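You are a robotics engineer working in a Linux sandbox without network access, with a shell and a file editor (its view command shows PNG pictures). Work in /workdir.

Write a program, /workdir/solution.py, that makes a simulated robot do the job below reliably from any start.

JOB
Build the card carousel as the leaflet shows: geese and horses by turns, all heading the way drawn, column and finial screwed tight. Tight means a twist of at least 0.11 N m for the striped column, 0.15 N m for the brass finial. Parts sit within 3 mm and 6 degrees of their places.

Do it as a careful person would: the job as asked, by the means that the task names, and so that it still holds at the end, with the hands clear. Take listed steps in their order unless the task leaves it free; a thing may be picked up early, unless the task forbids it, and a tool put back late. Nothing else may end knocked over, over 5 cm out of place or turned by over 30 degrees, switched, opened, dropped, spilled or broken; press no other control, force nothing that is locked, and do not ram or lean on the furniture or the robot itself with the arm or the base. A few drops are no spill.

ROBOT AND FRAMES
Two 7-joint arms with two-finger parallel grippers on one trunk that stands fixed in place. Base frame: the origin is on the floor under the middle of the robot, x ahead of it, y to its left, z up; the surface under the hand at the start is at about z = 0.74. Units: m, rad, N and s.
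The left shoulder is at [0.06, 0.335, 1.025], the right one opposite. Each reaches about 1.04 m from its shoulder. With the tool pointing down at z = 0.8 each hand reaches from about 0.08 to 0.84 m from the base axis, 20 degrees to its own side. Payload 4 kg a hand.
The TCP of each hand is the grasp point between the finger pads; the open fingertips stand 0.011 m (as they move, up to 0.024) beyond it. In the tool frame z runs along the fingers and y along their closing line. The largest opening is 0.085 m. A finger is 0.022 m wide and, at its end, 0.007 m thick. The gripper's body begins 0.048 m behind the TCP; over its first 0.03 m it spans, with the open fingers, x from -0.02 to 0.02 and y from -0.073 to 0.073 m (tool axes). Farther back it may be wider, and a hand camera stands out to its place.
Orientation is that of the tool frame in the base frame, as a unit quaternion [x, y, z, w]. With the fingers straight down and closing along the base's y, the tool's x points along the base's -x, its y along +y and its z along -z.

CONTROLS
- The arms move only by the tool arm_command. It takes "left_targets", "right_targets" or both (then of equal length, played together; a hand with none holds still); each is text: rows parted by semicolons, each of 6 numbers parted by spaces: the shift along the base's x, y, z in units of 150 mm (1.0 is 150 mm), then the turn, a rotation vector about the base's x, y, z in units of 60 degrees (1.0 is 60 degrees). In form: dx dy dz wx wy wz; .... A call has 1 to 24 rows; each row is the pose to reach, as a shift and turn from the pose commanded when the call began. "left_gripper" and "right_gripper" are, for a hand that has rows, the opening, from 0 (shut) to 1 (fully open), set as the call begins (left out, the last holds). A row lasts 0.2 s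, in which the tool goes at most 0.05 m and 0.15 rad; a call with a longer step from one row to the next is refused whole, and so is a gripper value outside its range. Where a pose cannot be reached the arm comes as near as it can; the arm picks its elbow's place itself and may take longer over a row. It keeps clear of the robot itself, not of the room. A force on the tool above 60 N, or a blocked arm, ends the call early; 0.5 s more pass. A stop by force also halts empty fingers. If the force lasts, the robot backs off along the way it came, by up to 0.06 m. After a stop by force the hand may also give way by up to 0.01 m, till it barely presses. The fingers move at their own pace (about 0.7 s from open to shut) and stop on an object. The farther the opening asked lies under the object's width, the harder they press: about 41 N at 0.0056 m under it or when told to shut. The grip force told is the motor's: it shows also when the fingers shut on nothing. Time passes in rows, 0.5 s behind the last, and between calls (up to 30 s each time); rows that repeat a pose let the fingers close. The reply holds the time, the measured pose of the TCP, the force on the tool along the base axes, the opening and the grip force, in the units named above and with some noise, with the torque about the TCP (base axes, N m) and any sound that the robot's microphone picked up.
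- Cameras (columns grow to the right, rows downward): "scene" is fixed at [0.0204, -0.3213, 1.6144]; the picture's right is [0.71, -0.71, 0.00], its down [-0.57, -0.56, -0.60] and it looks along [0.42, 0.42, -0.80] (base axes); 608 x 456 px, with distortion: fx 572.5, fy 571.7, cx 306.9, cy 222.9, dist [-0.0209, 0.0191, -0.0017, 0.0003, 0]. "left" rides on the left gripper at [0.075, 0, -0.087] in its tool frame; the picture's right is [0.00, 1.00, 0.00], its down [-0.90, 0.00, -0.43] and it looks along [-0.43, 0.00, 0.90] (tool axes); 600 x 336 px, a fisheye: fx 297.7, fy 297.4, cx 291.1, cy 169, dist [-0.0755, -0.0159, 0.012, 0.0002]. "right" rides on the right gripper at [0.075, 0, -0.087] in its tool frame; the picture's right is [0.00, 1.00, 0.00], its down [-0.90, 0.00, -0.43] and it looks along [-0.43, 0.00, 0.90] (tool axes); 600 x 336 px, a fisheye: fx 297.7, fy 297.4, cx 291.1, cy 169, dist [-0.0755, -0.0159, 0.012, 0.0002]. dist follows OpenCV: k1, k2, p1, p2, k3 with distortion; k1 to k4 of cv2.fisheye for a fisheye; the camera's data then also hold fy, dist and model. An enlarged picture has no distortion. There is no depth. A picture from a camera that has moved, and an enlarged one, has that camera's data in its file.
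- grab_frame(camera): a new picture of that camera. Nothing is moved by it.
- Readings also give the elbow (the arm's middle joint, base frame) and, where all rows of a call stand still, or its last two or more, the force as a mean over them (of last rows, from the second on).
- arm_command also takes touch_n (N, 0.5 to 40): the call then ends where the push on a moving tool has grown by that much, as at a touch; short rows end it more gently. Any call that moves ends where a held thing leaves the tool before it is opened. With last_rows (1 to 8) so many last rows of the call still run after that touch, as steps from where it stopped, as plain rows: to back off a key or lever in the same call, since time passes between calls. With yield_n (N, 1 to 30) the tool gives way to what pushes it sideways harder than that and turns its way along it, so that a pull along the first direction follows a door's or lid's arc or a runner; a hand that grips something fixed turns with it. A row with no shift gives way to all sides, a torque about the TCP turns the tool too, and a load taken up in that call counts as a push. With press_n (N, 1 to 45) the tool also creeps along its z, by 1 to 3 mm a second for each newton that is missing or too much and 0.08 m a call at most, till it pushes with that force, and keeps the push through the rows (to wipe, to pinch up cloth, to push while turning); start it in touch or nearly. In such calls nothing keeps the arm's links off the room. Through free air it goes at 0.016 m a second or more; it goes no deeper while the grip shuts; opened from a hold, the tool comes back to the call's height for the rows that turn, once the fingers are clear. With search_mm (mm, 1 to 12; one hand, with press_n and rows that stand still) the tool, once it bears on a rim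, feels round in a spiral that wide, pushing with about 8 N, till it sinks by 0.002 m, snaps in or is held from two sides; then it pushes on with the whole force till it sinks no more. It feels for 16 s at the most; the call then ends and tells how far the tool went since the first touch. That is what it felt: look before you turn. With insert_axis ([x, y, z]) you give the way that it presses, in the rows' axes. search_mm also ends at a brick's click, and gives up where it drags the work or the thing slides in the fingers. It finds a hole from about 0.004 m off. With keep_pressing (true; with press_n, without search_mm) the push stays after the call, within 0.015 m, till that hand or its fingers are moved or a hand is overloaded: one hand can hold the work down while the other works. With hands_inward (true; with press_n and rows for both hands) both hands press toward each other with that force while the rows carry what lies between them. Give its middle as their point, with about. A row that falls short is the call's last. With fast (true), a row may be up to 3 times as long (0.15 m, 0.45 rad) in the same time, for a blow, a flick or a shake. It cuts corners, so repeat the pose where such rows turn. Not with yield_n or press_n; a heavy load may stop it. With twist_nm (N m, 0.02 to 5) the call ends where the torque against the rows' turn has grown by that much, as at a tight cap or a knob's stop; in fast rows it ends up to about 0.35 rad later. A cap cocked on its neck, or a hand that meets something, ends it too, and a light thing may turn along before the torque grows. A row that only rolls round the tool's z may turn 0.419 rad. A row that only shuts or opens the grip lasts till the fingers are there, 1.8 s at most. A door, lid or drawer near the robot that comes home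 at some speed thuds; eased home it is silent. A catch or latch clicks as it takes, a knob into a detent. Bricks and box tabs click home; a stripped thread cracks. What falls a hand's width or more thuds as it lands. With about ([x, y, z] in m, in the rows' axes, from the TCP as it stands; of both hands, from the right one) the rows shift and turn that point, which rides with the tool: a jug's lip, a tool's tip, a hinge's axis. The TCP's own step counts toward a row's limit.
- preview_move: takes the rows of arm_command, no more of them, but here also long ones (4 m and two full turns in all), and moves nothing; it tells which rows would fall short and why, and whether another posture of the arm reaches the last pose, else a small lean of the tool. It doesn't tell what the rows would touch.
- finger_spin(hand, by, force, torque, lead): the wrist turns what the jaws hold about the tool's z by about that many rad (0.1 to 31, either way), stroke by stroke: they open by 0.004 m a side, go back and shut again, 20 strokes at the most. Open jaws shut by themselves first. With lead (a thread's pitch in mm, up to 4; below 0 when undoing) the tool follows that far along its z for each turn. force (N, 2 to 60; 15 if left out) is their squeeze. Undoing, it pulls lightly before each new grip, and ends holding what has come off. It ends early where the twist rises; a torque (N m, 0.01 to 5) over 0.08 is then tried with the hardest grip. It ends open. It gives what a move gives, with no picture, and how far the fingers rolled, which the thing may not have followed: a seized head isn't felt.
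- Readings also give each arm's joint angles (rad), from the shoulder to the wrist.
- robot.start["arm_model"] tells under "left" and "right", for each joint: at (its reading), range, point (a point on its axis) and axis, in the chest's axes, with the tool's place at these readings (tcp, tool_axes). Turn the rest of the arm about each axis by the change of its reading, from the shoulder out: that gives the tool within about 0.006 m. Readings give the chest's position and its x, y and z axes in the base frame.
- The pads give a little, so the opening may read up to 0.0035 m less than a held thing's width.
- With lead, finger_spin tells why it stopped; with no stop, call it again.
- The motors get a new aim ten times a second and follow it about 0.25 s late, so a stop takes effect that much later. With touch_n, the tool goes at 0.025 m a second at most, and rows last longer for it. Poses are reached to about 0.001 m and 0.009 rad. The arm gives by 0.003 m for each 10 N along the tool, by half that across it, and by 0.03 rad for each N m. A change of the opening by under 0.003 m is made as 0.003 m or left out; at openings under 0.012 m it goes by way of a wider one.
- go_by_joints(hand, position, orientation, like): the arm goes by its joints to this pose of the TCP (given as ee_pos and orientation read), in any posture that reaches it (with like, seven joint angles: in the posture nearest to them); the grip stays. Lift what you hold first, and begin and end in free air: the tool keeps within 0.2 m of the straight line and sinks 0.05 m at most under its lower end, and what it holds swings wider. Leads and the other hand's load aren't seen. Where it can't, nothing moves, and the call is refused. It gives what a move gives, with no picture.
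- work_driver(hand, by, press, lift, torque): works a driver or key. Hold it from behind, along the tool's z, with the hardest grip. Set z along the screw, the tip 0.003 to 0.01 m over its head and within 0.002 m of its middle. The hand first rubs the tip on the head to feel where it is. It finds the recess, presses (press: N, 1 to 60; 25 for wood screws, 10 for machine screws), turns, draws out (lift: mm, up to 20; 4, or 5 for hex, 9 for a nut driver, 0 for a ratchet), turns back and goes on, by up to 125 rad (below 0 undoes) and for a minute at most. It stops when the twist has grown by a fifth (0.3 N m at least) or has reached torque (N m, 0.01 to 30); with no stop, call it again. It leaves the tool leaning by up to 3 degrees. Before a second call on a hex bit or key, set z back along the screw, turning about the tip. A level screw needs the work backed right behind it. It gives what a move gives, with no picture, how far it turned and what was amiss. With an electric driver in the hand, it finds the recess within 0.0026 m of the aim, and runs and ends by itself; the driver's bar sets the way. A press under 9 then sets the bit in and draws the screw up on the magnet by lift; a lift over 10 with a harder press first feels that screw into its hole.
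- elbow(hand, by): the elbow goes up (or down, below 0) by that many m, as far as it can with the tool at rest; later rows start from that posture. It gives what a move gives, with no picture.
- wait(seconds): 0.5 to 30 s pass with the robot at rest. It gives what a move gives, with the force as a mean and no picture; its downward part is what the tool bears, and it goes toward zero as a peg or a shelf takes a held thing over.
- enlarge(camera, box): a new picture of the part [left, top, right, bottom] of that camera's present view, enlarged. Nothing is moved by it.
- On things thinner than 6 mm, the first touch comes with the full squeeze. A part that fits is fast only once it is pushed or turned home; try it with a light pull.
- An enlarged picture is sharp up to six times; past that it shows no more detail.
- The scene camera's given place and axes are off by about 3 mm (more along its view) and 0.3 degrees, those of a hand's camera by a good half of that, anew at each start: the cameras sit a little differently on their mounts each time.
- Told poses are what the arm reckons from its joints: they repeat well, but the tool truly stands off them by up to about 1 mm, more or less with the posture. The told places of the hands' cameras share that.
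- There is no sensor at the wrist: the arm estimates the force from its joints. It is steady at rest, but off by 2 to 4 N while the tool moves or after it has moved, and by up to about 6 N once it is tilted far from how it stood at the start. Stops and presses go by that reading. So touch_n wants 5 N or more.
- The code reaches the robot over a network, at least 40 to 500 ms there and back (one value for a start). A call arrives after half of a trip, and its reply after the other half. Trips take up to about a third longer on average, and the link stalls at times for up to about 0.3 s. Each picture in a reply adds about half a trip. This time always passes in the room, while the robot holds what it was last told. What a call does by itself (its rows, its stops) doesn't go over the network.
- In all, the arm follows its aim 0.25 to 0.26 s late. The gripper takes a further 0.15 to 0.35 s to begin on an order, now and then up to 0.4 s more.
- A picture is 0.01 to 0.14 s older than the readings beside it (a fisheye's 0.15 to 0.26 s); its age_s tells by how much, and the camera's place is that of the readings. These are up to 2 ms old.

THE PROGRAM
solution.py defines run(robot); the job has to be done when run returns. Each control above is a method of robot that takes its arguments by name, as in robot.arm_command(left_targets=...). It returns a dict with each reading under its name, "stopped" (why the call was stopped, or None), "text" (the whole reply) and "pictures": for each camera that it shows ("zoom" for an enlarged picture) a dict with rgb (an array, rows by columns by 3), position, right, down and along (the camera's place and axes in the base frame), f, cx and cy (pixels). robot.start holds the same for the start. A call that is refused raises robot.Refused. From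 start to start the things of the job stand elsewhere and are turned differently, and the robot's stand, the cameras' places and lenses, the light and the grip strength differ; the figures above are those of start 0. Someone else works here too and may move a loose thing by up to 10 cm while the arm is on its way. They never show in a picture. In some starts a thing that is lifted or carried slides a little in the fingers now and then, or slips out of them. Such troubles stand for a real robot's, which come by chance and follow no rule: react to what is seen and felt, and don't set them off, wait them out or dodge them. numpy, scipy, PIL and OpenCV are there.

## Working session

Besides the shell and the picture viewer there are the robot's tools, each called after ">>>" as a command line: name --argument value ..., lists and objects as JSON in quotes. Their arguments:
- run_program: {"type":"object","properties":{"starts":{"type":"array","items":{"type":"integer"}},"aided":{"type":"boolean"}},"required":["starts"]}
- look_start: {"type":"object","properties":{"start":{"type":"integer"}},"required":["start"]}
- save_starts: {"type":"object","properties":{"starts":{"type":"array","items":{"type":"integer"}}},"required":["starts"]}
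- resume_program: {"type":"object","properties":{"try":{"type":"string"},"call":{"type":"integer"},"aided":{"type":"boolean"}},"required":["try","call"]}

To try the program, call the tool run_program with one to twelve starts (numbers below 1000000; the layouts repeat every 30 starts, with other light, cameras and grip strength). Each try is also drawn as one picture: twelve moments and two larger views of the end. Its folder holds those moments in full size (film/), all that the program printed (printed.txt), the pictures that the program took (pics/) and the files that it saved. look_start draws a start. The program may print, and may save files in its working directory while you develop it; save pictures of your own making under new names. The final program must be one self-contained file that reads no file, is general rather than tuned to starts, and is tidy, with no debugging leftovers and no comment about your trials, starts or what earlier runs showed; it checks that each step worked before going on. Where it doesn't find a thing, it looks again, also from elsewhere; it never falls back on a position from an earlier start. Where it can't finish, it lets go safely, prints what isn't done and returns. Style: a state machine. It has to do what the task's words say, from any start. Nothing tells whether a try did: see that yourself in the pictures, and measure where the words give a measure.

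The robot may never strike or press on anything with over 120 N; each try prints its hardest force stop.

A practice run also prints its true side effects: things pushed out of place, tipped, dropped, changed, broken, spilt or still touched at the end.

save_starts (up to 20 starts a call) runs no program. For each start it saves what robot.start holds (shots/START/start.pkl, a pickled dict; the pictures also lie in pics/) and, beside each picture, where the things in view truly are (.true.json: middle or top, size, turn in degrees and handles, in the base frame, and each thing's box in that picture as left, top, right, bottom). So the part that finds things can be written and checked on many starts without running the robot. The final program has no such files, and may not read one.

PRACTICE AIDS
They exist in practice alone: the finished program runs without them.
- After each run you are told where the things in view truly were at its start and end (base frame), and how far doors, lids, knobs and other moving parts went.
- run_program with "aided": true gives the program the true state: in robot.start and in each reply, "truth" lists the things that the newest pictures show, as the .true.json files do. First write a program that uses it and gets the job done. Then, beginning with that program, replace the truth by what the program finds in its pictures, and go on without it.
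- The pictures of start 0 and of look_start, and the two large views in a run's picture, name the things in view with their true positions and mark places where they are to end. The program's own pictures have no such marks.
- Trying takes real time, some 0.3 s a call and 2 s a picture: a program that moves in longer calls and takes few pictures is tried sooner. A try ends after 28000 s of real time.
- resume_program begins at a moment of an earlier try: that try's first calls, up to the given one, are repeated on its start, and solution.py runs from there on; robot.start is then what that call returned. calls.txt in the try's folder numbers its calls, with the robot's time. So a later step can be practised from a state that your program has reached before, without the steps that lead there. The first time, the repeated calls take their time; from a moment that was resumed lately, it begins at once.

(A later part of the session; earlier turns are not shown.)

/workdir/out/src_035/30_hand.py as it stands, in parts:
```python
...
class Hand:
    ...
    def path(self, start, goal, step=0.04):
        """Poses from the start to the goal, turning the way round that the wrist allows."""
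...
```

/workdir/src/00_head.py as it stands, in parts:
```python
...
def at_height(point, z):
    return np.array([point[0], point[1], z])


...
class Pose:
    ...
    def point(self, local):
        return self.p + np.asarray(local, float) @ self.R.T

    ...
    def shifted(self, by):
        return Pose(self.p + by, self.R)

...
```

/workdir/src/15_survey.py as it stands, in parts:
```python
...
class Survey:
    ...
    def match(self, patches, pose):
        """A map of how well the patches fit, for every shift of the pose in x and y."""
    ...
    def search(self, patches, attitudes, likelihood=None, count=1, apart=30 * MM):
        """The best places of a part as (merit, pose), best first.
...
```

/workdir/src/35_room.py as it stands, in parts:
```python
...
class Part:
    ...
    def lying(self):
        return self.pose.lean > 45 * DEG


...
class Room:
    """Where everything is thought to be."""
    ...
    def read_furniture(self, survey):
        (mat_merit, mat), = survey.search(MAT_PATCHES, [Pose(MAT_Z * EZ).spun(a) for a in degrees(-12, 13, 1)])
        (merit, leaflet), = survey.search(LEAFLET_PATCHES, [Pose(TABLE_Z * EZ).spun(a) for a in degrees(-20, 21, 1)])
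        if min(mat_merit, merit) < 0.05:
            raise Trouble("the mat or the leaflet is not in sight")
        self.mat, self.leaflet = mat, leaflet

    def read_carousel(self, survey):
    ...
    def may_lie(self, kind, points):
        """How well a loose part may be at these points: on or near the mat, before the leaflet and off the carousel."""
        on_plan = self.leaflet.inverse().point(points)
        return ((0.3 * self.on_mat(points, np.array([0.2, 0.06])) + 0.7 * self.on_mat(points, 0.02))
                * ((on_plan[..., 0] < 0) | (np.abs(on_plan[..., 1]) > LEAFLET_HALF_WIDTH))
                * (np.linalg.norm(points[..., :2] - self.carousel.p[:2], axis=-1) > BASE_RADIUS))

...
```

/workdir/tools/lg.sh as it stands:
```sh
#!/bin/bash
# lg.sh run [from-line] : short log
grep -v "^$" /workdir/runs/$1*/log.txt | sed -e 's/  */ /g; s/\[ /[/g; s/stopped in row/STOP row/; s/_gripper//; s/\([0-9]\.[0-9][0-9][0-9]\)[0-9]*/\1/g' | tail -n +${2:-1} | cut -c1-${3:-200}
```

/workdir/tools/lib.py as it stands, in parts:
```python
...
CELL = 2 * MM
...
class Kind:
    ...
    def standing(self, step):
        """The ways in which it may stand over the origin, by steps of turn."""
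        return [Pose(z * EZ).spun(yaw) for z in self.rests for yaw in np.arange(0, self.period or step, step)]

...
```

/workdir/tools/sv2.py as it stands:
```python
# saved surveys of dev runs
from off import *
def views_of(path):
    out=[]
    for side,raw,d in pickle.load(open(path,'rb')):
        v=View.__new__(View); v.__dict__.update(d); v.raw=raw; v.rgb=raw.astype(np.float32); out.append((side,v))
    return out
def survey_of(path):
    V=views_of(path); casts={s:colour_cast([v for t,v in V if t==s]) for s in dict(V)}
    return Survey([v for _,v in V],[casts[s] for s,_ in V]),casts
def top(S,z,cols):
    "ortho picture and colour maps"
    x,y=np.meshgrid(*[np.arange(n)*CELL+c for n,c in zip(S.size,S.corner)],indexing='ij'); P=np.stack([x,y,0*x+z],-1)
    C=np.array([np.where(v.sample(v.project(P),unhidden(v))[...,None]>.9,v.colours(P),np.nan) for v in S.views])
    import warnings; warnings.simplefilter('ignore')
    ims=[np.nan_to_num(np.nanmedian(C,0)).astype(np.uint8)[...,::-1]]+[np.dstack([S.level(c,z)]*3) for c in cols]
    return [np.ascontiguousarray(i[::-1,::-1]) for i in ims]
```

```bash
cd /workdir; tools/lg.sh 043_start50 | grep -v "preview <" | grep -v "glance foot" | awk '/FIND column/{f=1} f' | head -40 | cut -c1-260; echo; tools/lg.sh 043_start53 1 400| grep -v "preview <" | grep -v "glance foot" | grep -E "mat |column" | head -30 | cut -c1-330
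```

```text
[145 371s] == FIND column 2 t=287 previews 103
[145 371s] truth [('dec', 786, 0)]
[150 385s] f034_column_examine sup 0.23 p [554.8 289.2 759.7] loc [-0.2 -11.2 -21.4] rot [-7.5 6.2 0. ] TRUE d[145. -94. 2.] tilt 90 yaw 37.0 (est lean 96.2 yaw -153)
[150 387s] f035_column_examine sup 0.21 p [538.8 225.8 759.6] loc [-0.1 -23.2 127.3] rot [-162.5 -0. 0. ] TRUE d[166. -80. -5.] tilt 90 yaw 37.0 (est lean 90.0 yaw -197)
[150 387s] f036_column_examine sup 0.21 p [489.3 243.7 749. ] loc [-9.7 9.2 0. ] rot [0. 0. -0.] TRUE d[153. -79. -60.] tilt 90 yaw 37.0 (est lean 0.0 yaw -160)
[150 388s] f037_column_fit_freely sup 0.26 p [559.4 278.7 771.4] loc [-11.6 11.5 -0.5] rot [9. 9. 0.] TRUE d[143. -94. 1.] tilt 90 yaw 37.0 (est lean 105.1 yaw -161)
[150 388s] !! TROUBLE the column is not in sight
[150 388s] == RECOVER column 2 t=301 previews 108
[151 392s] == SURVEY column 2 t=307 previews 108
[162 411s] r {'right': 1.0} p [348.4 -210. 1032.1] F [-1.1 -0.6 2. ] Tz -0.11 w 85.3 g 0 
[169 420s] TRUTH [([0.642, 0.165, 0.755], 37.0, 90)]
[169 425s] mat [443. 25. 749.] 0 leaflet [689. 143. 740.] 1 base [497. 21. 780.]; column [601. 237. 760.]; goose [551. -203. 801.]; goose [553. -279. 801.]; goose [473. -127. 801.]; horse [553. -129. 
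[169 425s] == FIND column 2 t=333 previews 125
[169 425s] truth [('dec', 786, 0)]
[174 441s] f038_column_examine sup 0.21 p [559.7 284.8 758. ] loc [1.5 -24.5 7.3] rot [-12.1 3.5 0. ] TRUE d[49. -63. 1.] tilt 90 yaw 37.0 (est lean 93.5 yaw -60)
[174 442s] f039_column_examine sup 0.22 p [557.6 281.4 760.1] loc [-0.6 44.4 22.1] rot [53.6 0. 0. ] TRUE d[46. -64. -5.] tilt 90 yaw 37.0 (est lean 90.0 yaw -54)
[174 442s] f040_column_examine sup 0.12 p [603. 241.6 749. ] loc [-3.8 3.3 0. ] rot [0. 0. 0.] TRUE d[39. -77. -60.] tilt 90 yaw 37.0 (est lean 0.0 yaw -72)
[174 443s] f041_column_fit_freely sup 0.24 p [558. 282.7 759.1] loc [1. 1.1 -0.9] rot [1.6 2.1 0. ] TRUE d[47. -64. -2.] tilt 90 yaw 37.0 (est lean 92.1 yaw -55)
[178 452s] f042_column_examine sup 0.24 p [489.1 247.6 762.2] loc [-2.7 -0.4 18.2] rot [-0.2 6.1 0. ] TRUE d[98. -117. -0.] tilt 90 yaw 37.0 (est lean 96.1 yaw 32)
[178 453s] f043_column_examine sup 0.19 p [483.3 243.5 761.6] loc [-2.1 -29.5 19.8] rot [-34.3 0. 0. ] TRUE d[105. -115. -7.] tilt 90 yaw 37.0 (est lean 90.0 yaw 34)
[178 454s] f044_column_examine sup 0.07 p [535.6 265.5 749. ] loc [1.7 -9.9 0. ] rot [0. 0. 0.] TRUE d[106. -101. -60.] tilt 90 yaw 37.0 (est lean 0.0 yaw 32)
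[178 454s] f045_column_fit_freely sup 0.24 p [489.1 247.6 762.2] loc [-0. -0. -0.1] rot [-0. 0. 0.] TRUE d[98. -117. -0.] tilt 90 yaw 37.0 (est lean 96.1 yaw 32)
[182 464s] f046_column_examine sup 0.26 p [550.7 207.8 762.8] loc [-3.3 6.7 20.1] rot [6.1 7.7 0.1] TRUE d[82. -107. 1.] tilt 90 yaw 37.0 (est lean 97.7 yaw 82)
[182 465s] f047_column_examine sup 0.22 p [548.1 198.6 764.2] loc [-4.7 -54.4 54.6] rot [-77.7 0. 0. ] TRUE d[80. -98. -9.] tilt 90 yaw 37.0 (est lean 90.0 yaw 78)
[182 465s] f048_column_examine sup 0.12 p [567.9 257.6 749. ] loc [4.9 -8.7 0. ] rot [0. 0. 0.] TRUE d[74. -93. -60.] tilt 90 yaw 37.0 (est lean 0.0 yaw 88)
[182 466s] f049_column_fit_freely sup 0.24 p [550.1 206.2 762.3] loc [0.7 0.4 -1.6] rot [0.7 -0.8 -0. ] TRUE d[82. -105. 1.] tilt 90 yaw 37.0 (est lean 96.9 yaw 81)
[186 475s] f050_column_examine sup 0.22 p [627.1 239.1 763.9] loc [-4.4 -6.4 18.8] rot [-10.8 6.8 -0.1] TRUE d[69. -110. -1.] tilt 90 yaw 37.0 (est lean 96.8 yaw -213)
[186 476s] f051_column_examine sup 0.23 p [630.7 236.6 765.1] loc [-5.6 -30.4 107.2] rot [-142.2 0. 0. ] TRUE d[63. -112. -10.] tilt 90 yaw 37.0 (est lean 90.0 yaw -218)
[186 477s] f052_column_examine sup 0.12 p [585.9 276.3 749. ] loc [8.7 -4.5 0. ] rot [0. 0. 0.] TRUE d[56. -111. -60.] tilt 90 yaw 37.0 (est lean 0.0 yaw -224)
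[186 477s] f053_column_fit_freely sup 0.24 p [627.6 238.7 765.3] loc [-0.2 0.2 3.7] rot [-1.3 3.8 -0. ] TRUE d[67. -113. -6.] tilt 90 yaw 37.0 (est lean 93.8 yaw -217)
[186 477s] !! TROUBLE the column is not in sight
[186 477s] == RECOVER column 2 t=376 previews 142
[187 481s] == SURVEY column 2 t=382 previews 142
[204 506s] TRUTH [([0.642, 0.165, 0.755], 37.0, 90)]
[204 510s] mat [443. 25. 749.] 0 leaflet [689. 143. 740.] 1 base [497. 27. 780.]; column [601. 241. 760.]; goose [551. -205. 801.]; goose [553. -279. 801.]; goose [473. -129. 801.]; horse [553. -129. 
[204 510s] == FIND column 2 t=405 previews 159
[204 510s] truth [('dec', 786, 0)]
[209 524s] f054_column_examine sup 0.23 p [568.5 289.8 754.9] loc [4.6 -15.8 9. ] rot [-11.1 0.4 -0. ] TRUE d[42. -68. 1.] tilt 90 yaw 37.0 (est lean 90.4 yaw -61)
[209 525s] f055_column_examine sup 0.19 p [558. 284.5 753.8] loc [5.7 43.5 22.5] rot [55.4 0. 0. ] TRUE d[47. -66. 1.] tilt 90 yaw 37.0 (est lean 90.0 yaw -55)
[209 525s] f056_column_examine sup 0.12 p [593.3 231.6 749. ] loc [6.5 -10.2 0. ] rot [0. 0. 0.] TRUE d[49. -67. -60.] tilt 90 yaw 37.0 (est lean 0.0 yaw -72)

[20 41s] mat [443. -31. 749.] 1 leaflet [699. 21. 740.] -5 base [499. -29. 780.]; washer [331. 101. 759.]; deck [315. 207. 762.]; column [527. 199. 760.]; goose [559. -257. 801.]; goose [561. -333. 801.]; goose [479. -183. 801.]; horse [557. -183. 801.]; horse [479. -331. 801.]; horse [481. -261. 801.]; canopy [519. 237. 773.]; 
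[46 106s] mat [445. -31. 749.] 1 leaflet [701. 21. 740.] -5 base [501. -29. 780.]; washer [331. 101. 759.]; deck [317. 207. 762.]; column [533. 205. 760.]; goose [559. -257. 801.]; goose [563. -335. 801.]; goose [479. -185. 801.]; horse [557. -183. 801.]; horse [483. -337. 801.]; horse [479. -261. 801.]; canopy [523. 237. 773.];
[116 303s] == FIND column 2 t=202 previews 74
[120 314s] f031_column_examine sup 0.28 p [537. 159.1 755. ] loc [4.5 7.2 20. ] rot [12.2 -6.1 0. ] TRUE d[129. -154. -7.] tilt 90 yaw -16.0 (est lean 84.0 yaw -268)
[120 315s] f032_column_examine sup 0.22 p [537.8 146.1 761.3] loc [-1.8 -58.9 70.3] rot [-92.1 0. -0. ] TRUE d[129. -142. -6.] tilt 90 yaw -16.0 (est lean 90.0 yaw -268)
[120 316s] f033_column_examine sup 0.13 p [535.5 215. 749. ] loc [9.1 -4.8 0. ] rot [0. 0. -0.] TRUE d[129. -145. -60.] tilt 90 yaw -16.0 (est lean 0.0 yaw -256)
[120 316s] f034_column_fit_freely sup 0.27 p [537. 159.2 755.2] loc [-0.1 0. 0.1] rot [-0. 0.1 -0. ] TRUE d[129. -154. -7.] tilt 90 yaw -16.0 (est lean 84.1 yaw -268)
[120 316s] !! TROUBLE the column is not in sight
[120 316s] == RECOVER column 2 t=212 previews 78
[121 321s] == SURVEY column 2 t=218 previews 78
[140 357s] mat [445. -31. 749.] 1 leaflet [701. 21. 740.] -5 base [499. -27. 780.]; column [497. 211. 760.]; goose [479. -187. 801.]; goose [563. -335. 801.]; goose [561. -261. 801.]; horse [559. -183. 801.]; horse [483. -337. 801.]; horse [481. -261. 801.]; canopy [519. 237. 773.]; finial [395. -155. 762.]; flag [371. -277. 778
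[140 357s] == FIND column 2 t=247 previews 96
[145 371s] f035_column_examine sup 0.31 p [463.9 181.5 762.4] loc [-2.9 4.8 21.4] rot [5.9 5.3 -0. ] TRUE d[152. -155. -1.] tilt 90 yaw -16.0 (est lean 95.3 yaw 42)
[145 372s] f036_column_examine sup 0.29 p [457.5 176.7 761. ] loc [-1.5 -34.3 26. ] rot [-40. 0. -0.] TRUE d[156. -149. -6.] tilt 90 yaw -16.0 (est lean 90.0 yaw 40)
[145 373s] f037_column_examine sup 0.18 p [487.2 208.7 749. ] loc [-8.3 5.7 0. ] rot [0. 0. -0.] TRUE d[177. -139. -60.] tilt 90 yaw -16.0 (est lean 0.0 yaw 48)
[145 373s] f038_column_fit_freely sup 0.26 p [463.3 181. 762.3] loc [0.2 0.1 -0.8] rot [-0.3 0.5 -0. ] TRUE d[153. -155. -1.] tilt 90 yaw -16.0 (est lean 95.8 yaw 42)
[149 386s] f039_column_examine sup 0.31 p [538. 158.4 761.8] loc [-2.3 -4.5 22.2] rot [-2.9 5.4 -0. ] TRUE d[136. -153. -1.] tilt 90 yaw -16.0 (est lean 95.4 yaw -261)
[149 388s] f040_column_examine sup 0.29 p [490.9 153.8 757.8] loc [1.7 -47.2 27.4] rot [-59.3 0. -0. ] TRUE d[140. -140. -3.] tilt 90 yaw -16.0 (est lean 90.0 yaw 59)
[149 388s] f041_column_examine sup 0.17 p [527.5 205.5 749. ] loc [4.6 1. 0. ] rot [0. 0. 0.] TRUE d[136. -135. -60.] tilt 90 yaw -16.0 (est lean 0.0 yaw -264)
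[149 389s] f042_column_fit_freely sup 0.31 p [538. 158.4 761.6] loc [0.1 0. 0.1] rot [0.1 -0.3 0. ] TRUE d[136. -153. -1.] tilt 90 yaw -16.0 (est lean 95.2 yaw -261)
[154 404s] f043_column_examine sup 0.26 p [497.8 315.3 760.6] loc [-1.1 -0.7 18.7] rot [7.9 4.8 0. ] TRUE d[155. -181. -0.] tilt 90 yaw -16.0 (est lean 94.7 yaw -80)
[154 406s] f044_column_examine sup 0.28 p [541.7 322.8 764.4] loc [-4.9 51.8 94.2] rot [109.3 0. -0. ] TRUE d[144. -191. -9.] tilt 90 yaw -16.0 (est lean 90.0 yaw -109)
[154 406s] f045_column_examine sup 0.13 p [516.9 271.8 749. ] loc [0.4 3.9 0. ] rot [0. 0. 0.] TRUE d[147. -202. -60.] tilt 90 yaw -16.0 (est lean 0.0 yaw -72)
[154 407s] f046_column_fit_freely sup 0.26 p [543.5 316.9 758.1] loc [6.4 3.6 5. ] rot [3.1 -5. 0. ] TRUE d[145. -187. -9.] tilt 90 yaw -16.0 (est lean 85.0 yaw -112)
[159 422s] f047_column_examine sup 0.30 p [440. 257.6 760. ] loc [-0.5 10.7 22.6] rot [8.6 1.4 -0.1] TRUE d[161. -169. -3.] tilt 90 yaw -16.0 (est lean 91.4 yaw -17)
[159 423s] f048_column_examine sup 0.25 p [428.4 260.9 759.7] loc [-0.2 19.9 12.9] rot [16.4 0. 0. ] TRUE d[173. -172. -5.] tilt 90 yaw -16.0 (est lean 90.0 yaw -16)
[159 424s] f049_column_examine sup 0.17 p [491.9 249.8 749. ] loc [9.6 10.2 0. ] rot [0. 0. 0.] TRUE d[172. -180. -60.] tilt 90 yaw -16.0 (est lean 0.0 yaw -8)
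[159 424s] f050_column_fit_freely sup 0.30 p [440. 257.6 760. ] loc [0.1 0. 0. ] rot [-0. -0.1 -0. ] TRUE d[161. -169. -3.] tilt 90 yaw -16.0 (est lean 91.3 yaw -17)
[159 424s] !! TROUBLE the column is not in sight
[159 424s] == RECOVER column 2 t=305 previews 113
```

```bash
cd /workdir; tools/lg.sh 043_start51 | grep -v "preview <" | awk '/FIND goose/{f=1} f' | head -120 | cut -c1-220
```

```text
[229 652s] == FIND goose 3 t=442 previews 104
[229 652s] truth [('dec', 786, 0)]
[234 664s] f045_goose_examine sup 0.49 p [475.5 -192.1 750.4] loc [-2.2 -2.4 0. ] rot [-0. -0. -114.8] TRUE d[-2. -3. 0.] tilt 0 yaw -92.0 (est lean 0.0 yaw -225)
[234 665s] f046_goose_fit_freely sup 0.48 p [470.4 -186.8 753.1] loc [7.3 -0.2 2.7] rot [-0.2 -6.5 -0. ] TRUE d[-0. -4. -2.] tilt 0 yaw -92.0 (est lean 6.5 yaw -225)
[234 666s] == PICK goose 3 t=453 previews 108
[234 669s] plan 0.35 w3 o17 right z [0.41, -0.4, -0.82] x [-0.58, 0.58, -0.57]
[236 671s] r {'right': 0.2} p [473.2 -189. 903.4] F [0.3 -0.1 1.2] Tz -0.12 w 17.5 g 0 
[237 672s] f047_goose_last_look sup 0.48 p [475.4 -192.3 750.4] loc [-0. 0.2 0. ] rot [0. 0. -0.1] TRUE d[-1. -3. 0.] tilt 0 yaw -92.0 (est lean 0.0 yaw -225)
[239 675s] r {'touch_n': 10} p [472.1 -189.2 851.8] F [0. 0. 0.5] Tz -0.24 w 17.5 g 0 
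[240 678s] r {'right': 0.0} p [471.7 -189.8 853.1] F [-1.5 -2.1 1.5] Tz -0.33 w 7.2 g 32 
[240 678s] !! TROUBLE the fingers did not close on the goose
[240 678s] == RECOVER goose 3 t=465 previews 111
[241 681s] r {'right': 0.225} p [472.4 -188.9 851.9] F [-0.4 -1.4 0.8] Tz 0.09 w 18.7 g 0 
[242 683s] == SURVEY goose 3 t=468 previews 111
[245 691s] l {'left': 1.0} p [315.1 196.6 1032.9] F [-2.1 0.3 -0.6] Tz -0.04 w 85.2 g 0 
[255 706s] r {'right': 1.0} p [315.4 -143.2 1032.7] F [0.9 -0.6 1.9] Tz -0.02 w 84.8 g 0 
[262 715s] TRUTH [([0.474, -0.195, 0.801], -92.0, 0), ([0.548, -0.348, 0.801], -92.0, 0), ([0.551, -0.273, 0.801], -92.0, 0), ([0.475, -0.194, 0.802], -92.0, 1), ([0.476, -0.195, 0.801], -92.0, 2)]
[262 719s] mat [453. -41. 749.] -2 leaflet [679. -37. 740.] -3 base [507. -37. 780.]; goose [555. -273. 801.]; goose [479. -195. 801.]; goose [551. -349. 801.]; horse [557. -197. 801.]; horse [475. -2
[262 719s] == FIND goose 3 t=500 previews 129
[262 719s] truth [('dec', 786, 0)]
[267 733s] f048_goose_examine sup 0.86 p [548.9 -348.2 750.4] loc [-0.5 -2.2 0. ] rot [0. 0. 7.8] TRUE d[-1. 0. 0.] tilt 0 yaw -92.0 (est lean 0.0 yaw -92)
[267 734s] f049_goose_fit_freely sup 0.87 p [548.9 -348.3 749.9] loc [0.1 -0. -0.5] rot [0.2 -0.2 0. ] TRUE d[-1. 0. 1.] tilt 0 yaw -92.0 (est lean 0.3 yaw -92)
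[267 734s] == PICK goose 3 t=514 previews 133
[267 737s] plan 0.28 w3 o17 right z [-0.02, -0.57, -0.82] x [0.03, 0.82, -0.57]
[269 741s] r {'right': 0.2} p [548.1 -344. 902.9] F [0.6 -0.5 1.6] Tz -0.07 w 17.3 g 0 
[270 741s] f050_goose_last_look sup 0.79 p [548.3 -348.1 750.4] loc [-0. -0.6 0. ] rot [0. 0. -0.3] TRUE d[-0. 0. 0.] tilt 0 yaw -92.0 (est lean 0.0 yaw -92)
[272 744s] r {'touch_n': 10} p [548.8 -344.4 852.1] F [0.6 -1.5 2.2] Tz 0.03 w 17.3 g 0 
[273 746s] r {'right': 0.0} p [548.8 -344.3 852.3] F [0.9 -1.7 2.3] Tz 0.01 w 2.9 g 27 
[274 750s] == MOUNT goose 3 t=528 previews 136
[279 767s] f051_goose_locate_carousel sup 0.73 p [505.3 -41.9 773. ] loc [3.5 -3.9 0. ] rot [0. 0. 0.2] 
[281 772s] f052_goose_measure_mouth sup 1.00 p [557.4 -42. 783. ] loc [-0. -0. 0.] rot [0. 0. -0.] 
[281 772s] f053_goose_measure_foot sup 1.00 p [557.4 -43. 807.4] loc [-1.1 -0.5 -0. ] rot [0. -0. -0.] TRUE d[-0. 1. 0.] tilt 0 yaw 90.0 (est lean 0.3 yaw -270)
[282 773s] glance foot [557.46, -43.07, 807.55]
[283 776s] r {'touch_n': 9} p [557.2 -44.7 893.4] F [0.2 -0.6 1. ] Tz -0.12 w 2.9 g 27 
[284 776s] glance foot [557.62, -42.81, 791.41]
[285 779s] r {'touch_n': 9} p [556.9 -44.1 887.6] F [0. -0.8 -0.4] Tz 0.04 w 2.9 g 28 
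[286 780s] glance foot [557.02, -41.87, 785.44]
[287 783s] r {'touch_n': 6} p [557.1 -43.9 876.4] F [-0.5 -0.6 0.6] Tz -0.13 w 2.9 g 28 
[288 785s] r {'right': 0.2} p [557.1 -43.9 876.3] F [-0.3 -0.6 0.6] Tz -0.12 w 16.8 g 0 
[289 787s] == CHECK goose 3 t=550 previews 140
[291 792s] f054_goose_locate_carousel sup 0.70 p [505.7 -41.8 773. ] loc [0. 0.4 0. ] rot [0. 0. -0.2] 
[295 802s] f055_goose_inspect sup 0.82 p [557.7 -41.2 773.4] loc [0.8 0. -0. ] rot [-2.3 0. 0.1] TRUE d[0. 0. 0.] tilt 2 yaw 90.0 (est lean 2.3 yaw 90)
[295 803s] f056_goose_fit_freely sup 0.82 p [557.8 -41.4 772.9] loc [-0.2 -0. -0.5] rot [-0.1 0.2 0. ] TRUE d[0. 0. 1.] tilt 2 yaw 90.0 (est lean 2.3 yaw 90)
[295 803s] == STRAIGHTEN goose 3 t=562 previews 144
[299 817s] f057_goose_locate_carousel sup 0.58 p [505.4 -40.9 773. ] loc [-1. 0.2 0. ] rot [0. 0. 0.4] 
[300 826s] l {'left': 0.282} p [555. -40.4 953.4] F [-13.1 8.2 41.9] Tz 0.14 w 26.4 g 8 
[301 831s] l {} p [555.4 -44.6 952.1] F [-1.8 -1.2 -0.5] Tz 0.31 w 24.8 g 0 STOP row 2 (left hand): the force on the tool passed its limit at 82 N (the readings ['stops so far: 1, the hardest at 82 N'
[301 831s] !! TROUBLE the left arm did not get through: STOP row 2 (left hand): the force on the tool passed its limit at 82 N (the readings are from after the stop); the commanded pose is now the mea
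[301 831s] == RECOVER goose 3 t=578 previews 147
[302 834s] l {} p [558.4 -42.1 1021. ] F [-1.5 0.6 -1.2] Tz 0.16 w 27.6 g 0 ['stops so far: 1, the hardest at 82 N'] 
[302 834s] == SURVEY goose 3 t=580 previews 147
[303 837s] l {} p [349.4 130.4 1031.9] F [-2. 0.2 0. ] Tz 0.03 w 27.6 g 0 ['stops so far: 1, the hardest at 82 N'] 
[304 838s] l {'left': 1.0} p [349.5 130.3 1031.8] F [-2. 0.3 -0.1] Tz 0.03 w 85.2 g 0 ['stops so far: 1, the hardest at 82 N'] 
[306 841s] l {} p [392.6 122.5 1009.3] F [-2.9 0.6 0.5] Tz -0.04 w 85.2 g 0 ['stops so far: 1, the hardest at 82 N'] 
[308 843s] l {} p [563.7 125. 1006. ] F [-3.6 -1.6 -0.1] Tz -0.02 w 85.2 g 0 ['stops so far: 1, the hardest at 82 N'] 
[310 846s] l {} p [476.6 304. 1008.7] F [-1.8 0.5 0.4] Tz -0.18 w 85.2 g 0 ['stops so far: 1, the hardest at 82 N'] 
[312 849s] l {} p [379.9 560.5 1049.7] F [-1.9 0.7 0. ] Tz 0.03 w 85.2 g 0 ['stops so far: 1, the hardest at 82 N'] 
[313 851s] r {} p [348.3 -209.3 1032.3] F [1.1 -0.5 0.7] Tz 0.07 w 16.8 g 0 ['stops so far: 1, the hardest at 82 N'] 
[314 853s] r {'right': 1.0} p [348.3 -209.6 1032.2] F [1. -0.3 0.6] Tz 0.07 w 85.2 g 0 ['stops so far: 1, the hardest at 82 N'] 
[316 856s] r {} p [397. -194.5 1009.1] F [1. -0.7 1.8] Tz -0.13 w 85.2 g 0 ['stops so far: 1, the hardest at 82 N'] 
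[318 858s] r {} p [563. -205.3 1005.7] F [0.8 -0.3 -0.2] Tz -0.06 w 85.2 g 0 ['stops so far: 1, the hardest at 82 N'] 
[320 861s] r {} p [472.7 -407.5 1009.9] F [-0.5 -0.7 0.1] Tz -0.04 w 85.2 g 0 ['stops so far: 1, the hardest at 82 N'] 
[321 862s] TRUTH [([0.476, -0.195, 0.801], -92.0, 2), ([0.556, -0.041, 0.824], 90.0, 1), ([0.551, -0.273, 0.801], -92.0, 0), ([0.571, -0.047, 0.827], 88.0, 12), ([0.552, -0.036, 0.828], 87.0, 11), ([0
[321 866s] mat [453. -41. 749.] -2 leaflet [679. -37. 740.] -3 base [509. -43. 780.]; goose [553. -273. 801.]; goose [479. -195. 801.]; horse [555. -197. 801.]; horse [473. -269. 801.]; horse [469. -3
[321 866s] == CHECK goose 3 t=607 previews 164
[322 873s] r {} p [499.8 -7.5 967.9] F [0.3 -1.1 0.6] Tz 0.01 w 85.2 g 0 ['stops so far: 1, the hardest at 82 N'] 
[323 875s] f058_goose_locate_carousel sup 0.57 p [508. -39.8 773. ] loc [-3.3 0.7 0. ] rot [0. 0. -1.9] 
[325 882s] r {} p [549.4 -57.1 941.7] F [0.4 -0.6 0.9] Tz 0.07 w 85.2 g 0 ['stops so far: 1, the hardest at 82 N'] 
[326 885s] r {} p [569.5 -77.1 932.1] F [-1.1 -1.4 1.2] Tz -0.08 w 85.2 g 0 ['stops so far: 1, the hardest at 82 N'] 
[327 886s] f059_goose_inspect sup 0.80 p [559.5 -42.6 773.4] loc [-1.2 0.4 0. ] rot [4.1 -0. -0.6] TRUE d[-0. 1. 0.] tilt 4 yaw 88.0 (est lean 4.1 yaw 88)
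[327 888s] f060_goose_fit_freely sup 0.87 p [559.4 -42.3 773.4] loc [0.3 0.1 -0.1] rot [0.1 -0.3 0. ] TRUE d[-0. 1. 0.] tilt 4 yaw 88.0 (est lean 4.3 yaw 88)
[327 888s] == STRAIGHTEN goose 3 t=626 previews 168
[328 893s] r {} p [380.1 -560. 1049.9] F [0.7 0.1 0.1] Tz -0.17 w 85.2 g 0 ['stops so far: 1, the hardest at 82 N'] 
[329 897s] l {} p [560.2 -37.6 965.4] F [-2. 0.8 -0.8] Tz 0.34 w 85.2 g 0 ['stops so far: 1, the hardest at 82 N'] 
[330 899s] l {} p [560.3 -36.5 933.9] F [-2.8 1.8 12.7] Tz 0.23 w 85.9 g 1 ['stops so far: 1, the hardest at 82 N'] 
[331 901s] f061_goose_locate_carousel sup 0.62 p [507.5 -40.3 773. ] loc [0.2 -0.7 0. ] rot [0. 0. -0.5] 
[332 911s] l {'left': 0.282} p [557.1 -39.6 952.4] F [-11.3 7.3 39.7] Tz -0.12 w 26.8 g 8 ['stops so far: 1, the hardest at 82 N'] 
[333 916s] l {} p [558.3 -43. 951.5] F [-1.6 -0.2 -0.7] Tz 0.25 w 28.3 g 0 STOP row 2 (left hand): the force on the tool passed its limit at 85 N (the readings ['stops so far: 2, the hardest at 85 N']
[333 916s] !! TROUBLE the left arm did not get through: STOP row 2 (left hand): the force on the tool passed its limit at 85 N (the readings are from after the stop); the commanded pose is now the mea
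[333 916s] == RECOVER goose 3 t=642 previews 171
[334 917s] l {} p [561.2 -41.1 1020.1] F [-1.7 0. -0.5] Tz 0.17 w 28.3 g 0 ['stops so far: 2, the hardest at 85 N'] 
[334 917s] == SURVEY goose 3 t=644 previews 171
[335 921s] l {} p [369.4 201.6 1032. ] F [-1.7 -0.3 -0.8] Tz -0.10 w 28.3 g 0 ['stops so far: 2, the hardest at 85 N'] 
[336 922s] l {'left': 1.0} p [369.5 201.4 1032. ] F [-1.6 -0.3 -0.9] Tz -0.09 w 85.2 g 0 ['stops so far: 2, the hardest at 85 N'] 
[338 925s] l {} p [414.6 194. 1009.5] F [-2.2 -0.7 0.4] Tz 0.04 w 85.2 g 0 ['stops so far: 2, the hardest at 85 N'] 
[340 927s] l {} p [584. 196.5 1005.9] F [-2.6 0.1 -0.9] Tz -0.01 w 85.2 g 0 ['stops so far: 2, the hardest at 85 N'] 
[342 930s] l {} p [494.6 399.4 1009.7] F [-2.5 0.3 -0.7] Tz 0.05 w 85.2 g 0 ['stops so far: 2, the hardest at 85 N'] 
[344 933s] l {} p [379.9 559.4 1049.5] F [-2.4 -0.5 -1.2] Tz -0.03 w 85.2 g 0 ['stops so far: 2, the hardest at 85 N'] 
[345 936s] r {} p [369.1 -138.1 1032.4] F [0.7 -0.3 1.1] Tz 0.04 w 85.2 g 0 ['stops so far: 2, the hardest at 85 N'] 
[347 939s] r {} p [414.7 -131. 1009.7] F [0. -1.1 0.1] Tz -0.24 w 85.2 g 0 ['stops so far: 2, the hardest at 85 N'] 
[349 942s] r {} p [584.4 -132.8 1005.5] F [0.3 -1. -0.2] Tz -0.30 w 85.2 g 0 ['stops so far: 2, the hardest at 85 N'] 
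[351 944s] r {} p [496.9 -312.7 1008.6] F [0. 0.4 1.3] Tz -0.04 w 85.2 g 0 ['stops so far: 2, the hardest at 85 N'] 
[352 945s] TRUTH [([0.476, -0.195, 0.801], -92.0, 2), ([0.563, -0.042, 0.824], 88.0, 4), ([0.551, -0.273, 0.801], -92.0, 0), ([0.558, -0.042, 0.824], 88.0, 2), ([0.559, -0.042, 0.824], 88.0, 2), ([0.5
[352 949s] mat [453. -41. 749.] -2 leaflet [679. -37. 740.] -3 base [513. -35. 780.]; goose [555. -273. 801.]; goose [475. -195. 801.]; horse [555. -199. 801.]; horse [467. -345. 801.]; horse [473. -2
[352 949s] == CHECK goose 3 t=669 previews 188
[353 956s] r {} p [532.2 -120.3 931.6] F [-0.3 -0.8 -0.1] Tz -0.14 w 85.2 g 0 ['stops so far: 2, the hardest at 85 N'] 
[354 958s] f062_goose_locate_carousel sup 0.54 p [509.2 -40.1 773. ] loc [6.3 0.2 0. ] rot [0. 0. 4.9] 
[356 963s] r {} p [564.3 -105.4 931.6] F [0.6 -0.9 1.4] Tz 0.07 w 85.2 g 0 ['stops so far: 2, the hardest at 85 N'] 
[357 964s] f063_goose_inspect sup 0.12 p [532.3 -90.9 773.5] loc [-2.2 -3.8 0.1] rot [-5.9 0.1 -4.2] TRUE d[14. 45. 3.] tilt 21 yaw 86.0 (est lean 5.9 yaw 22)
[357 966s] f064_goose_fit_freely sup 0.13 p [538.1 -90.3 771.6] loc [5.6 -1.4 -2.1] rot [-6.3 -2.1 -9.2] TRUE d[11. 40. 6.] tilt 21 yaw 86.0 (est lean 12.5 yaw 13)
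[357 966s] !! TROUBLE the goose does not sit in its place
[357 966s] == RECOVER goose 3 t=682 previews 192
[358 970s] r {} p [591.8 -282.8 908.8] F [-0.4 -1.3 1.1] Tz -0.12 w 85.2 g 0 ['stops so far: 2, the hardest at 85 N'] 
[360 976s] r {} p [524.8 -254.9 908.6] F [0.3 0.1 0.3] Tz -0.14 w 85.2 g 0 ['stops so far: 2, the hardest at 85 N'] 
[361 977s] r {} p [523.4 -254.8 908.5] F [0.3 -0.7 0.2] Tz -0.08 w 85.2 g 0 ['stops so far: 2, the hardest at 85 N'] 
[362 979s] f065_goose_examine sup 0.87 p [551.8 -273.2 750.4] loc [0.8 -3.1 0. ] rot [0. 0. 7.8] TRUE d[-1. 0. 0.] tilt 0 yaw -92.0 (est lean 0.0 yaw -92)
[362 981s] f066_goose_fit_freely sup 0.86 p [551.8 -273.2 750.1] loc [-0. -0. -0.3] rot [0.1 0. 0. ] TRUE d[-1. 0. 0.] tilt 0 yaw -92.0 (est lean 0.1 yaw -92)
[362 984s] plan 0.12 w3 o17 right z [0.02, 0.57, -0.82] x [-0.03, -0.82, -0.57]
[363 989s] r {} p [541.6 -269.4 904.6] F [0.2 -0.3 1.4] Tz -0.07 w 85.2 g 0 ['stops so far: 2, the hardest at 85 N'] 
[364 991s] r {} p [551.5 -277.3 902.5] F [-0.7 -1.2 -0.6] Tz -0.15 w 85.2 g 0 ['stops so far: 2, the hardest at 85 N'] 
[365 993s] r {'right': 0.2} p [551.5 -277.4 902.4] F [-0.7 -1.2 -0.4] Tz -0.15 w 17.5 g 0 ['stops so far: 2, the hardest at 85 N'] 
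[366 994s] f067_goose_last_look sup 0.77 p [551.5 -273.2 750.4] loc [-0. -0.3 0. ] rot [0. 0. 0.5] TRUE d[-1. 0. 0.] tilt 0 yaw -92.0 (est lean 0.0 yaw -92)
[367 995s] r {} p [550.9 -277.7 883.7] F [-0.8 -1.1 0.5] Tz -0.07 w 17.5 g 0 ['stops so far: 2, the hardest at 85 N'] 
[368 997s] r {'touch_n': 10} p [551.4 -277.4 853.3] F [-0.4 -0.5 0.6] Tz -0.05 w 17.5 g 0 ['stops so far: 2, the hardest at 85 N'] 
[369 999s] r {'right': 0.0} p [551.2 -277.4 853.1] F [-1.3 -1. 0.7] Tz -0.06 w 2.9 g 28 ['stops so far: 2, the hardest at 85 N'] 
[370 1004s] r {} p [551.7 -277. 878.1] F [0.8 -0.5 -0.2] Tz 0.01 w 2.9 g 28 ['stops so far: 2, the hardest at 85 N'] 
[371 1006s] r {} p [552. -277.8 958.7] F [0. -0.7 -0.1] Tz -0.37 w 2.9 g 28 ['stops so far: 2, the hardest at 85 N'] 
[372 1015s] r {} p [541.1 -97.6 957.7] F [-0.2 -0.4 0.9] Tz -0.10 w 2.9 g 28 ['stops so far: 2, the hardest at 85 N'] 
[373 1021s] r {} p [534.1 5.5 958.1] F [0.4 0. 1.2] Tz -0.13 w 2.9 g 28 ['stops so far: 2, the hardest at 85 N'] 
[374 1023s] r {} p [533.9 5.8 912.6] F [0.6 0.3 0.4] Tz -0.23 w 2.9 g 28 ['stops so far: 2, the hardest at 85 N'] 
```

```bash
cd /workdir/tools; cat off.py | head -60; cat > /tmp/a.py <<'E'
from sv2 import *
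ims=[]
for r in ('043_start50','043_start53'):
    S,c=survey_of('/workdir/runs/%s/views2.pkl'%r); print(c)
    t=top(S,0.760,['red','red pink white','gold'])
    # crop x .45...80, y -.05...35
    n,m=S.size
    def crop(i):
        x0=int(n-(0.80-S.corner[0])/CELL); x1=int(n-(0.45-S.corner[0])/CELL); y0=int(m-(0.35-S.corner[1])/CELL); y1=int(m-(-0.05-S.corner[1])/CELL)
        return cv2.resize(i[x0:x1,y0:y1],None,fx=2,fy=2)
    ims.append(np.hstack([crop(i) for i in t]))
cv2.imwrite('/workdir/out/a.png',np.vstack(ims))
E
PYTHONPATH=. python3 /tmp/a.py
```

```text
# offline helpers without hooks
import sys,glob,pickle,time,os; sys.path.insert(0,'/workdir/tools'); os.chdir('/workdir')
import lib
from lib import *
np.set_printoptions(precision=1,suppress=True,linewidth=200)
KINDS={k.name:k for k in [BASE]+STEPS}
def thaw(v):
    v.raw=cv2.imdecode(v.raw,1); v.rgb=v.raw.astype(np.float32)
    v.rgb[np.unpackbits(v.nan)[:v.rgb[...,0].size].reshape(v.rgb.shape[:2])>0]=np.nan; return v
def unpack(path):
    v,f,p=pickle.load(open(path,'rb'))[:3]; return ([thaw(x) for x in v] if isinstance(v,list) else thaw(v)),f,p
def overlay(v,shape,*poses):
    im=np.nan_to_num(getattr(v,'raw',v.rgb)).astype(float); im[np.isnan(v.rgb[...,0])]*=[.6,.6,1.5]
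    im=(255*(im.clip(0,255)/255)**.75).astype(np.uint8)[...,::-1].copy()
    for pose,c in zip(poses,[(255,0,255),(0,255,255),(255,255,0)]):
        for u in v.project(seen_outline(shape,pose,v)[:,0]): cv2.circle(im,tuple(int(x) for x in np.round(u*8).clip(-1e5,1e5)),10,c,-1,cv2.LINE_AA,3)
    return im
def sheet(ims,cols,size,path='/workdir/out/a.png'):
    ims=[cv2.resize(i,(size,size*i.shape[0]//i.shape[1]),interpolation=cv2.INTER_AREA) for i in ims]; ims+=[np.zeros_like(ims[0])]*(-len(ims)%cols)
    cv2.imwrite(path,np.vstack([np.hstack(ims[k:k+cols]) for k in range(0,len(ims),cols)]))Traceback (most recent call last):
  File "/tmp/a.py", line 1, in <module>
    from sv2 import *
  File "/workdir/tools/sv2.py", line 2, in <module>
    from off import *
  File "/workdir/tools/off.py", line 3, in <module>
    import lib
  File "/workdir/tools/lib.py", line 16, in <module>
    import cv2
ModuleNotFoundError: No module named 'cv2'
```

View /workdir/out/a.png

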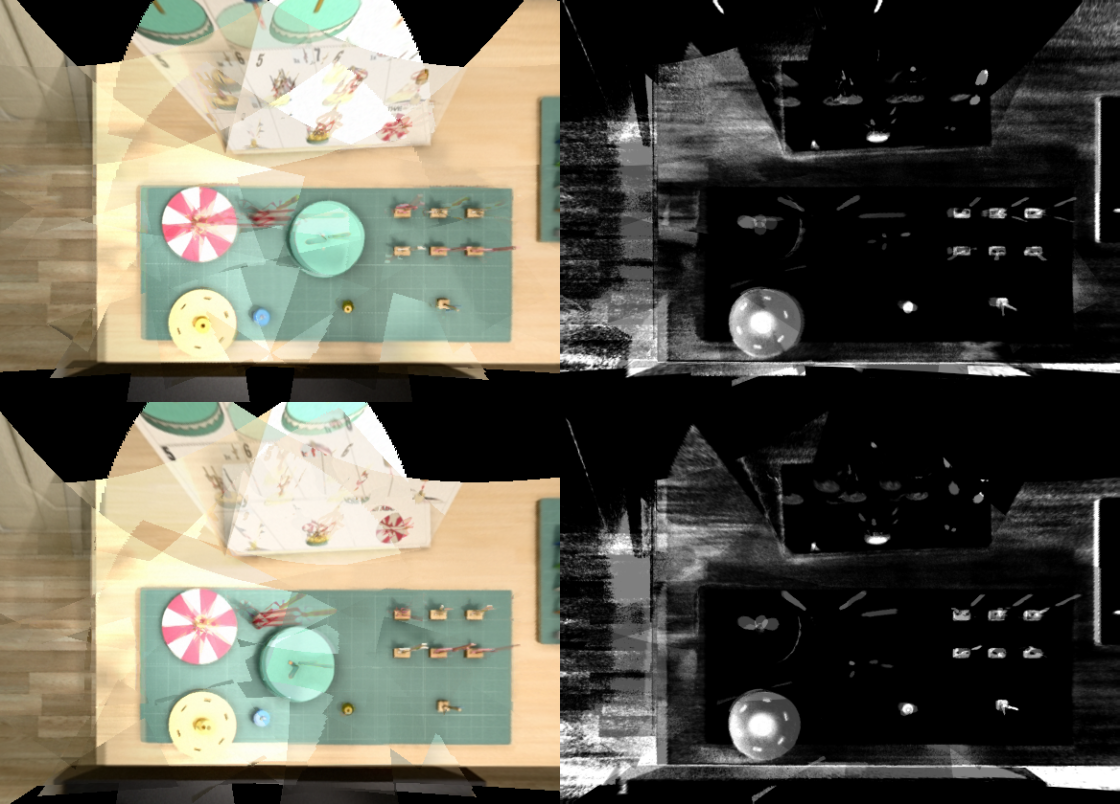

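```bash
cd /workdir/tools; sed -i '1i import sys; sys.path.insert(0,"/workdir/tools")' /tmp/a.py; python3 /tmp/a.py
```

```text
{'left': array([-0., -0.]), 'right': array([-0.1, -0. ])}
{'left': array([-0. , -0.1]), 'right': array([-0. , -0.1])}
```

View /workdir/out/a.png

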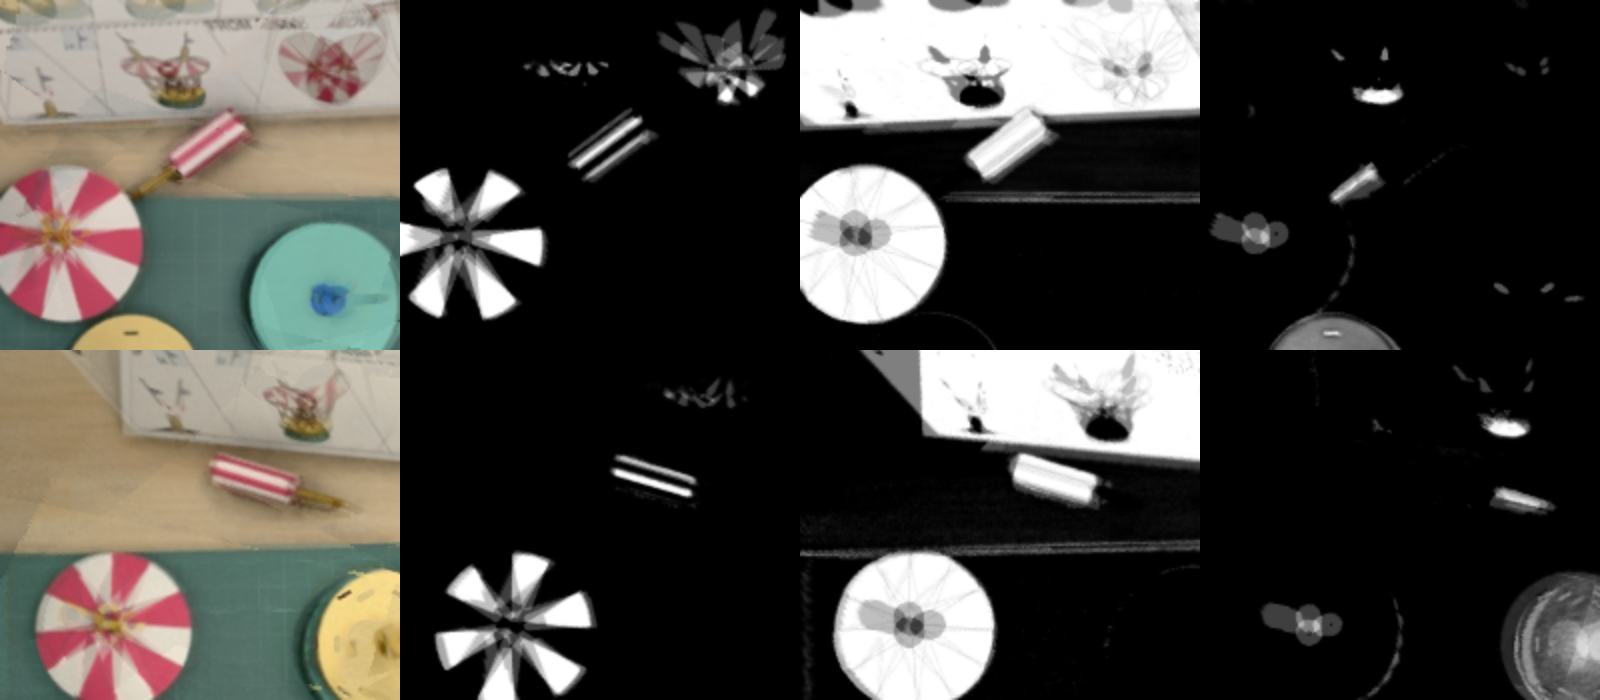

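```bash
cd /workdir/tools; cat > /tmp/a.py <<'E'
import sys; sys.path.insert(0,"/workdir/tools")
from sv2 import *
for r in ('043_start50','043_start53'):
    S,c=survey_of('/workdir/runs/%s/views2.pkl'%r)
    room=Room(); room.read_furniture(S); room.read_carousel(S)
    k=COLUMN
    for lk in (None,lambda p: room.may_lie(k,p)):
        f=S.search(k.patches,k.standing(10*DEG)+k.lying(8*DEG),lk,6)
        print(r,[('%.2f'%m,(p.point(k.middle)*1000).round().tolist()) for m,p in f])
    m,p=min(S.search(k.patches,k.standing(10*DEG)+k.lying(8*DEG),None,12),key=lambda f:-f[1].point(k.middle)[0]*(f[1].point(k.middle)[0]<.69))
    for pose in (p,f[0][1]):
        cell=tuple(np.round((pose.point(k.middle)[:2]-S.corner)/CELL).astype(int)); att=pose.shifted(-at_height(pose.point(k.middle),0))
        print((pose.point(k.middle)*1000).round(),['%.2f'%S.match([q],att)[cell] for q in k.patches])
E
python3 /tmp/a.py
```

```text
043_start50 [('0.71', [643.0, 161.0, 760.0]), ('0.65', [477.0, 249.0, 760.0]), ('0.65', [601.0, 241.0, 760.0]), ('0.54', [573.0, 223.0, 760.0]), ('0.52', [563.0, 267.0, 814.0]), ('0.52', [467.0, 279.0, 760.0])]
043_start50 [('0.65', [477.0, 249.0, 760.0]), ('0.65', [601.0, 241.0, 760.0]), ('0.54', [573.0, 223.0, 760.0]), ('0.52', [563.0, 267.0, 814.0]), ('0.52', [467.0, 279.0, 760.0]), ('0.51', [507.0, 245.0, 760.0])]
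[643. 161. 760.] ['0.90', '1.00', '1.00', '0.80']
[477. 249. 760.] ['0.75', '1.00', '1.00', '0.88']
043_start53 [('0.77', [667.0, 73.0, 760.0]), ('0.45', [497.0, 211.0, 760.0]), ('0.45', [529.0, 201.0, 760.0]), ('0.41', [513.0, 271.0, 760.0]), ('0.40', [699.0, 79.0, 760.0]), ('0.35', [481.0, 241.0, 760.0])]
043_start53 [('0.45', [497.0, 211.0, 760.0]), ('0.45', [529.0, 201.0, 760.0]), ('0.41', [513.0, 271.0, 760.0]), ('0.35', [481.0, 241.0, 760.0]), ('0.33', [549.0, 261.0, 760.0]), ('0.33', [557.0, 221.0, 760.0])]
[667.  73. 760.] ['0.92', '1.00', '1.00', '0.86']
[497. 211. 760.] ['0.74', '1.00', '0.85', '0.80']
```

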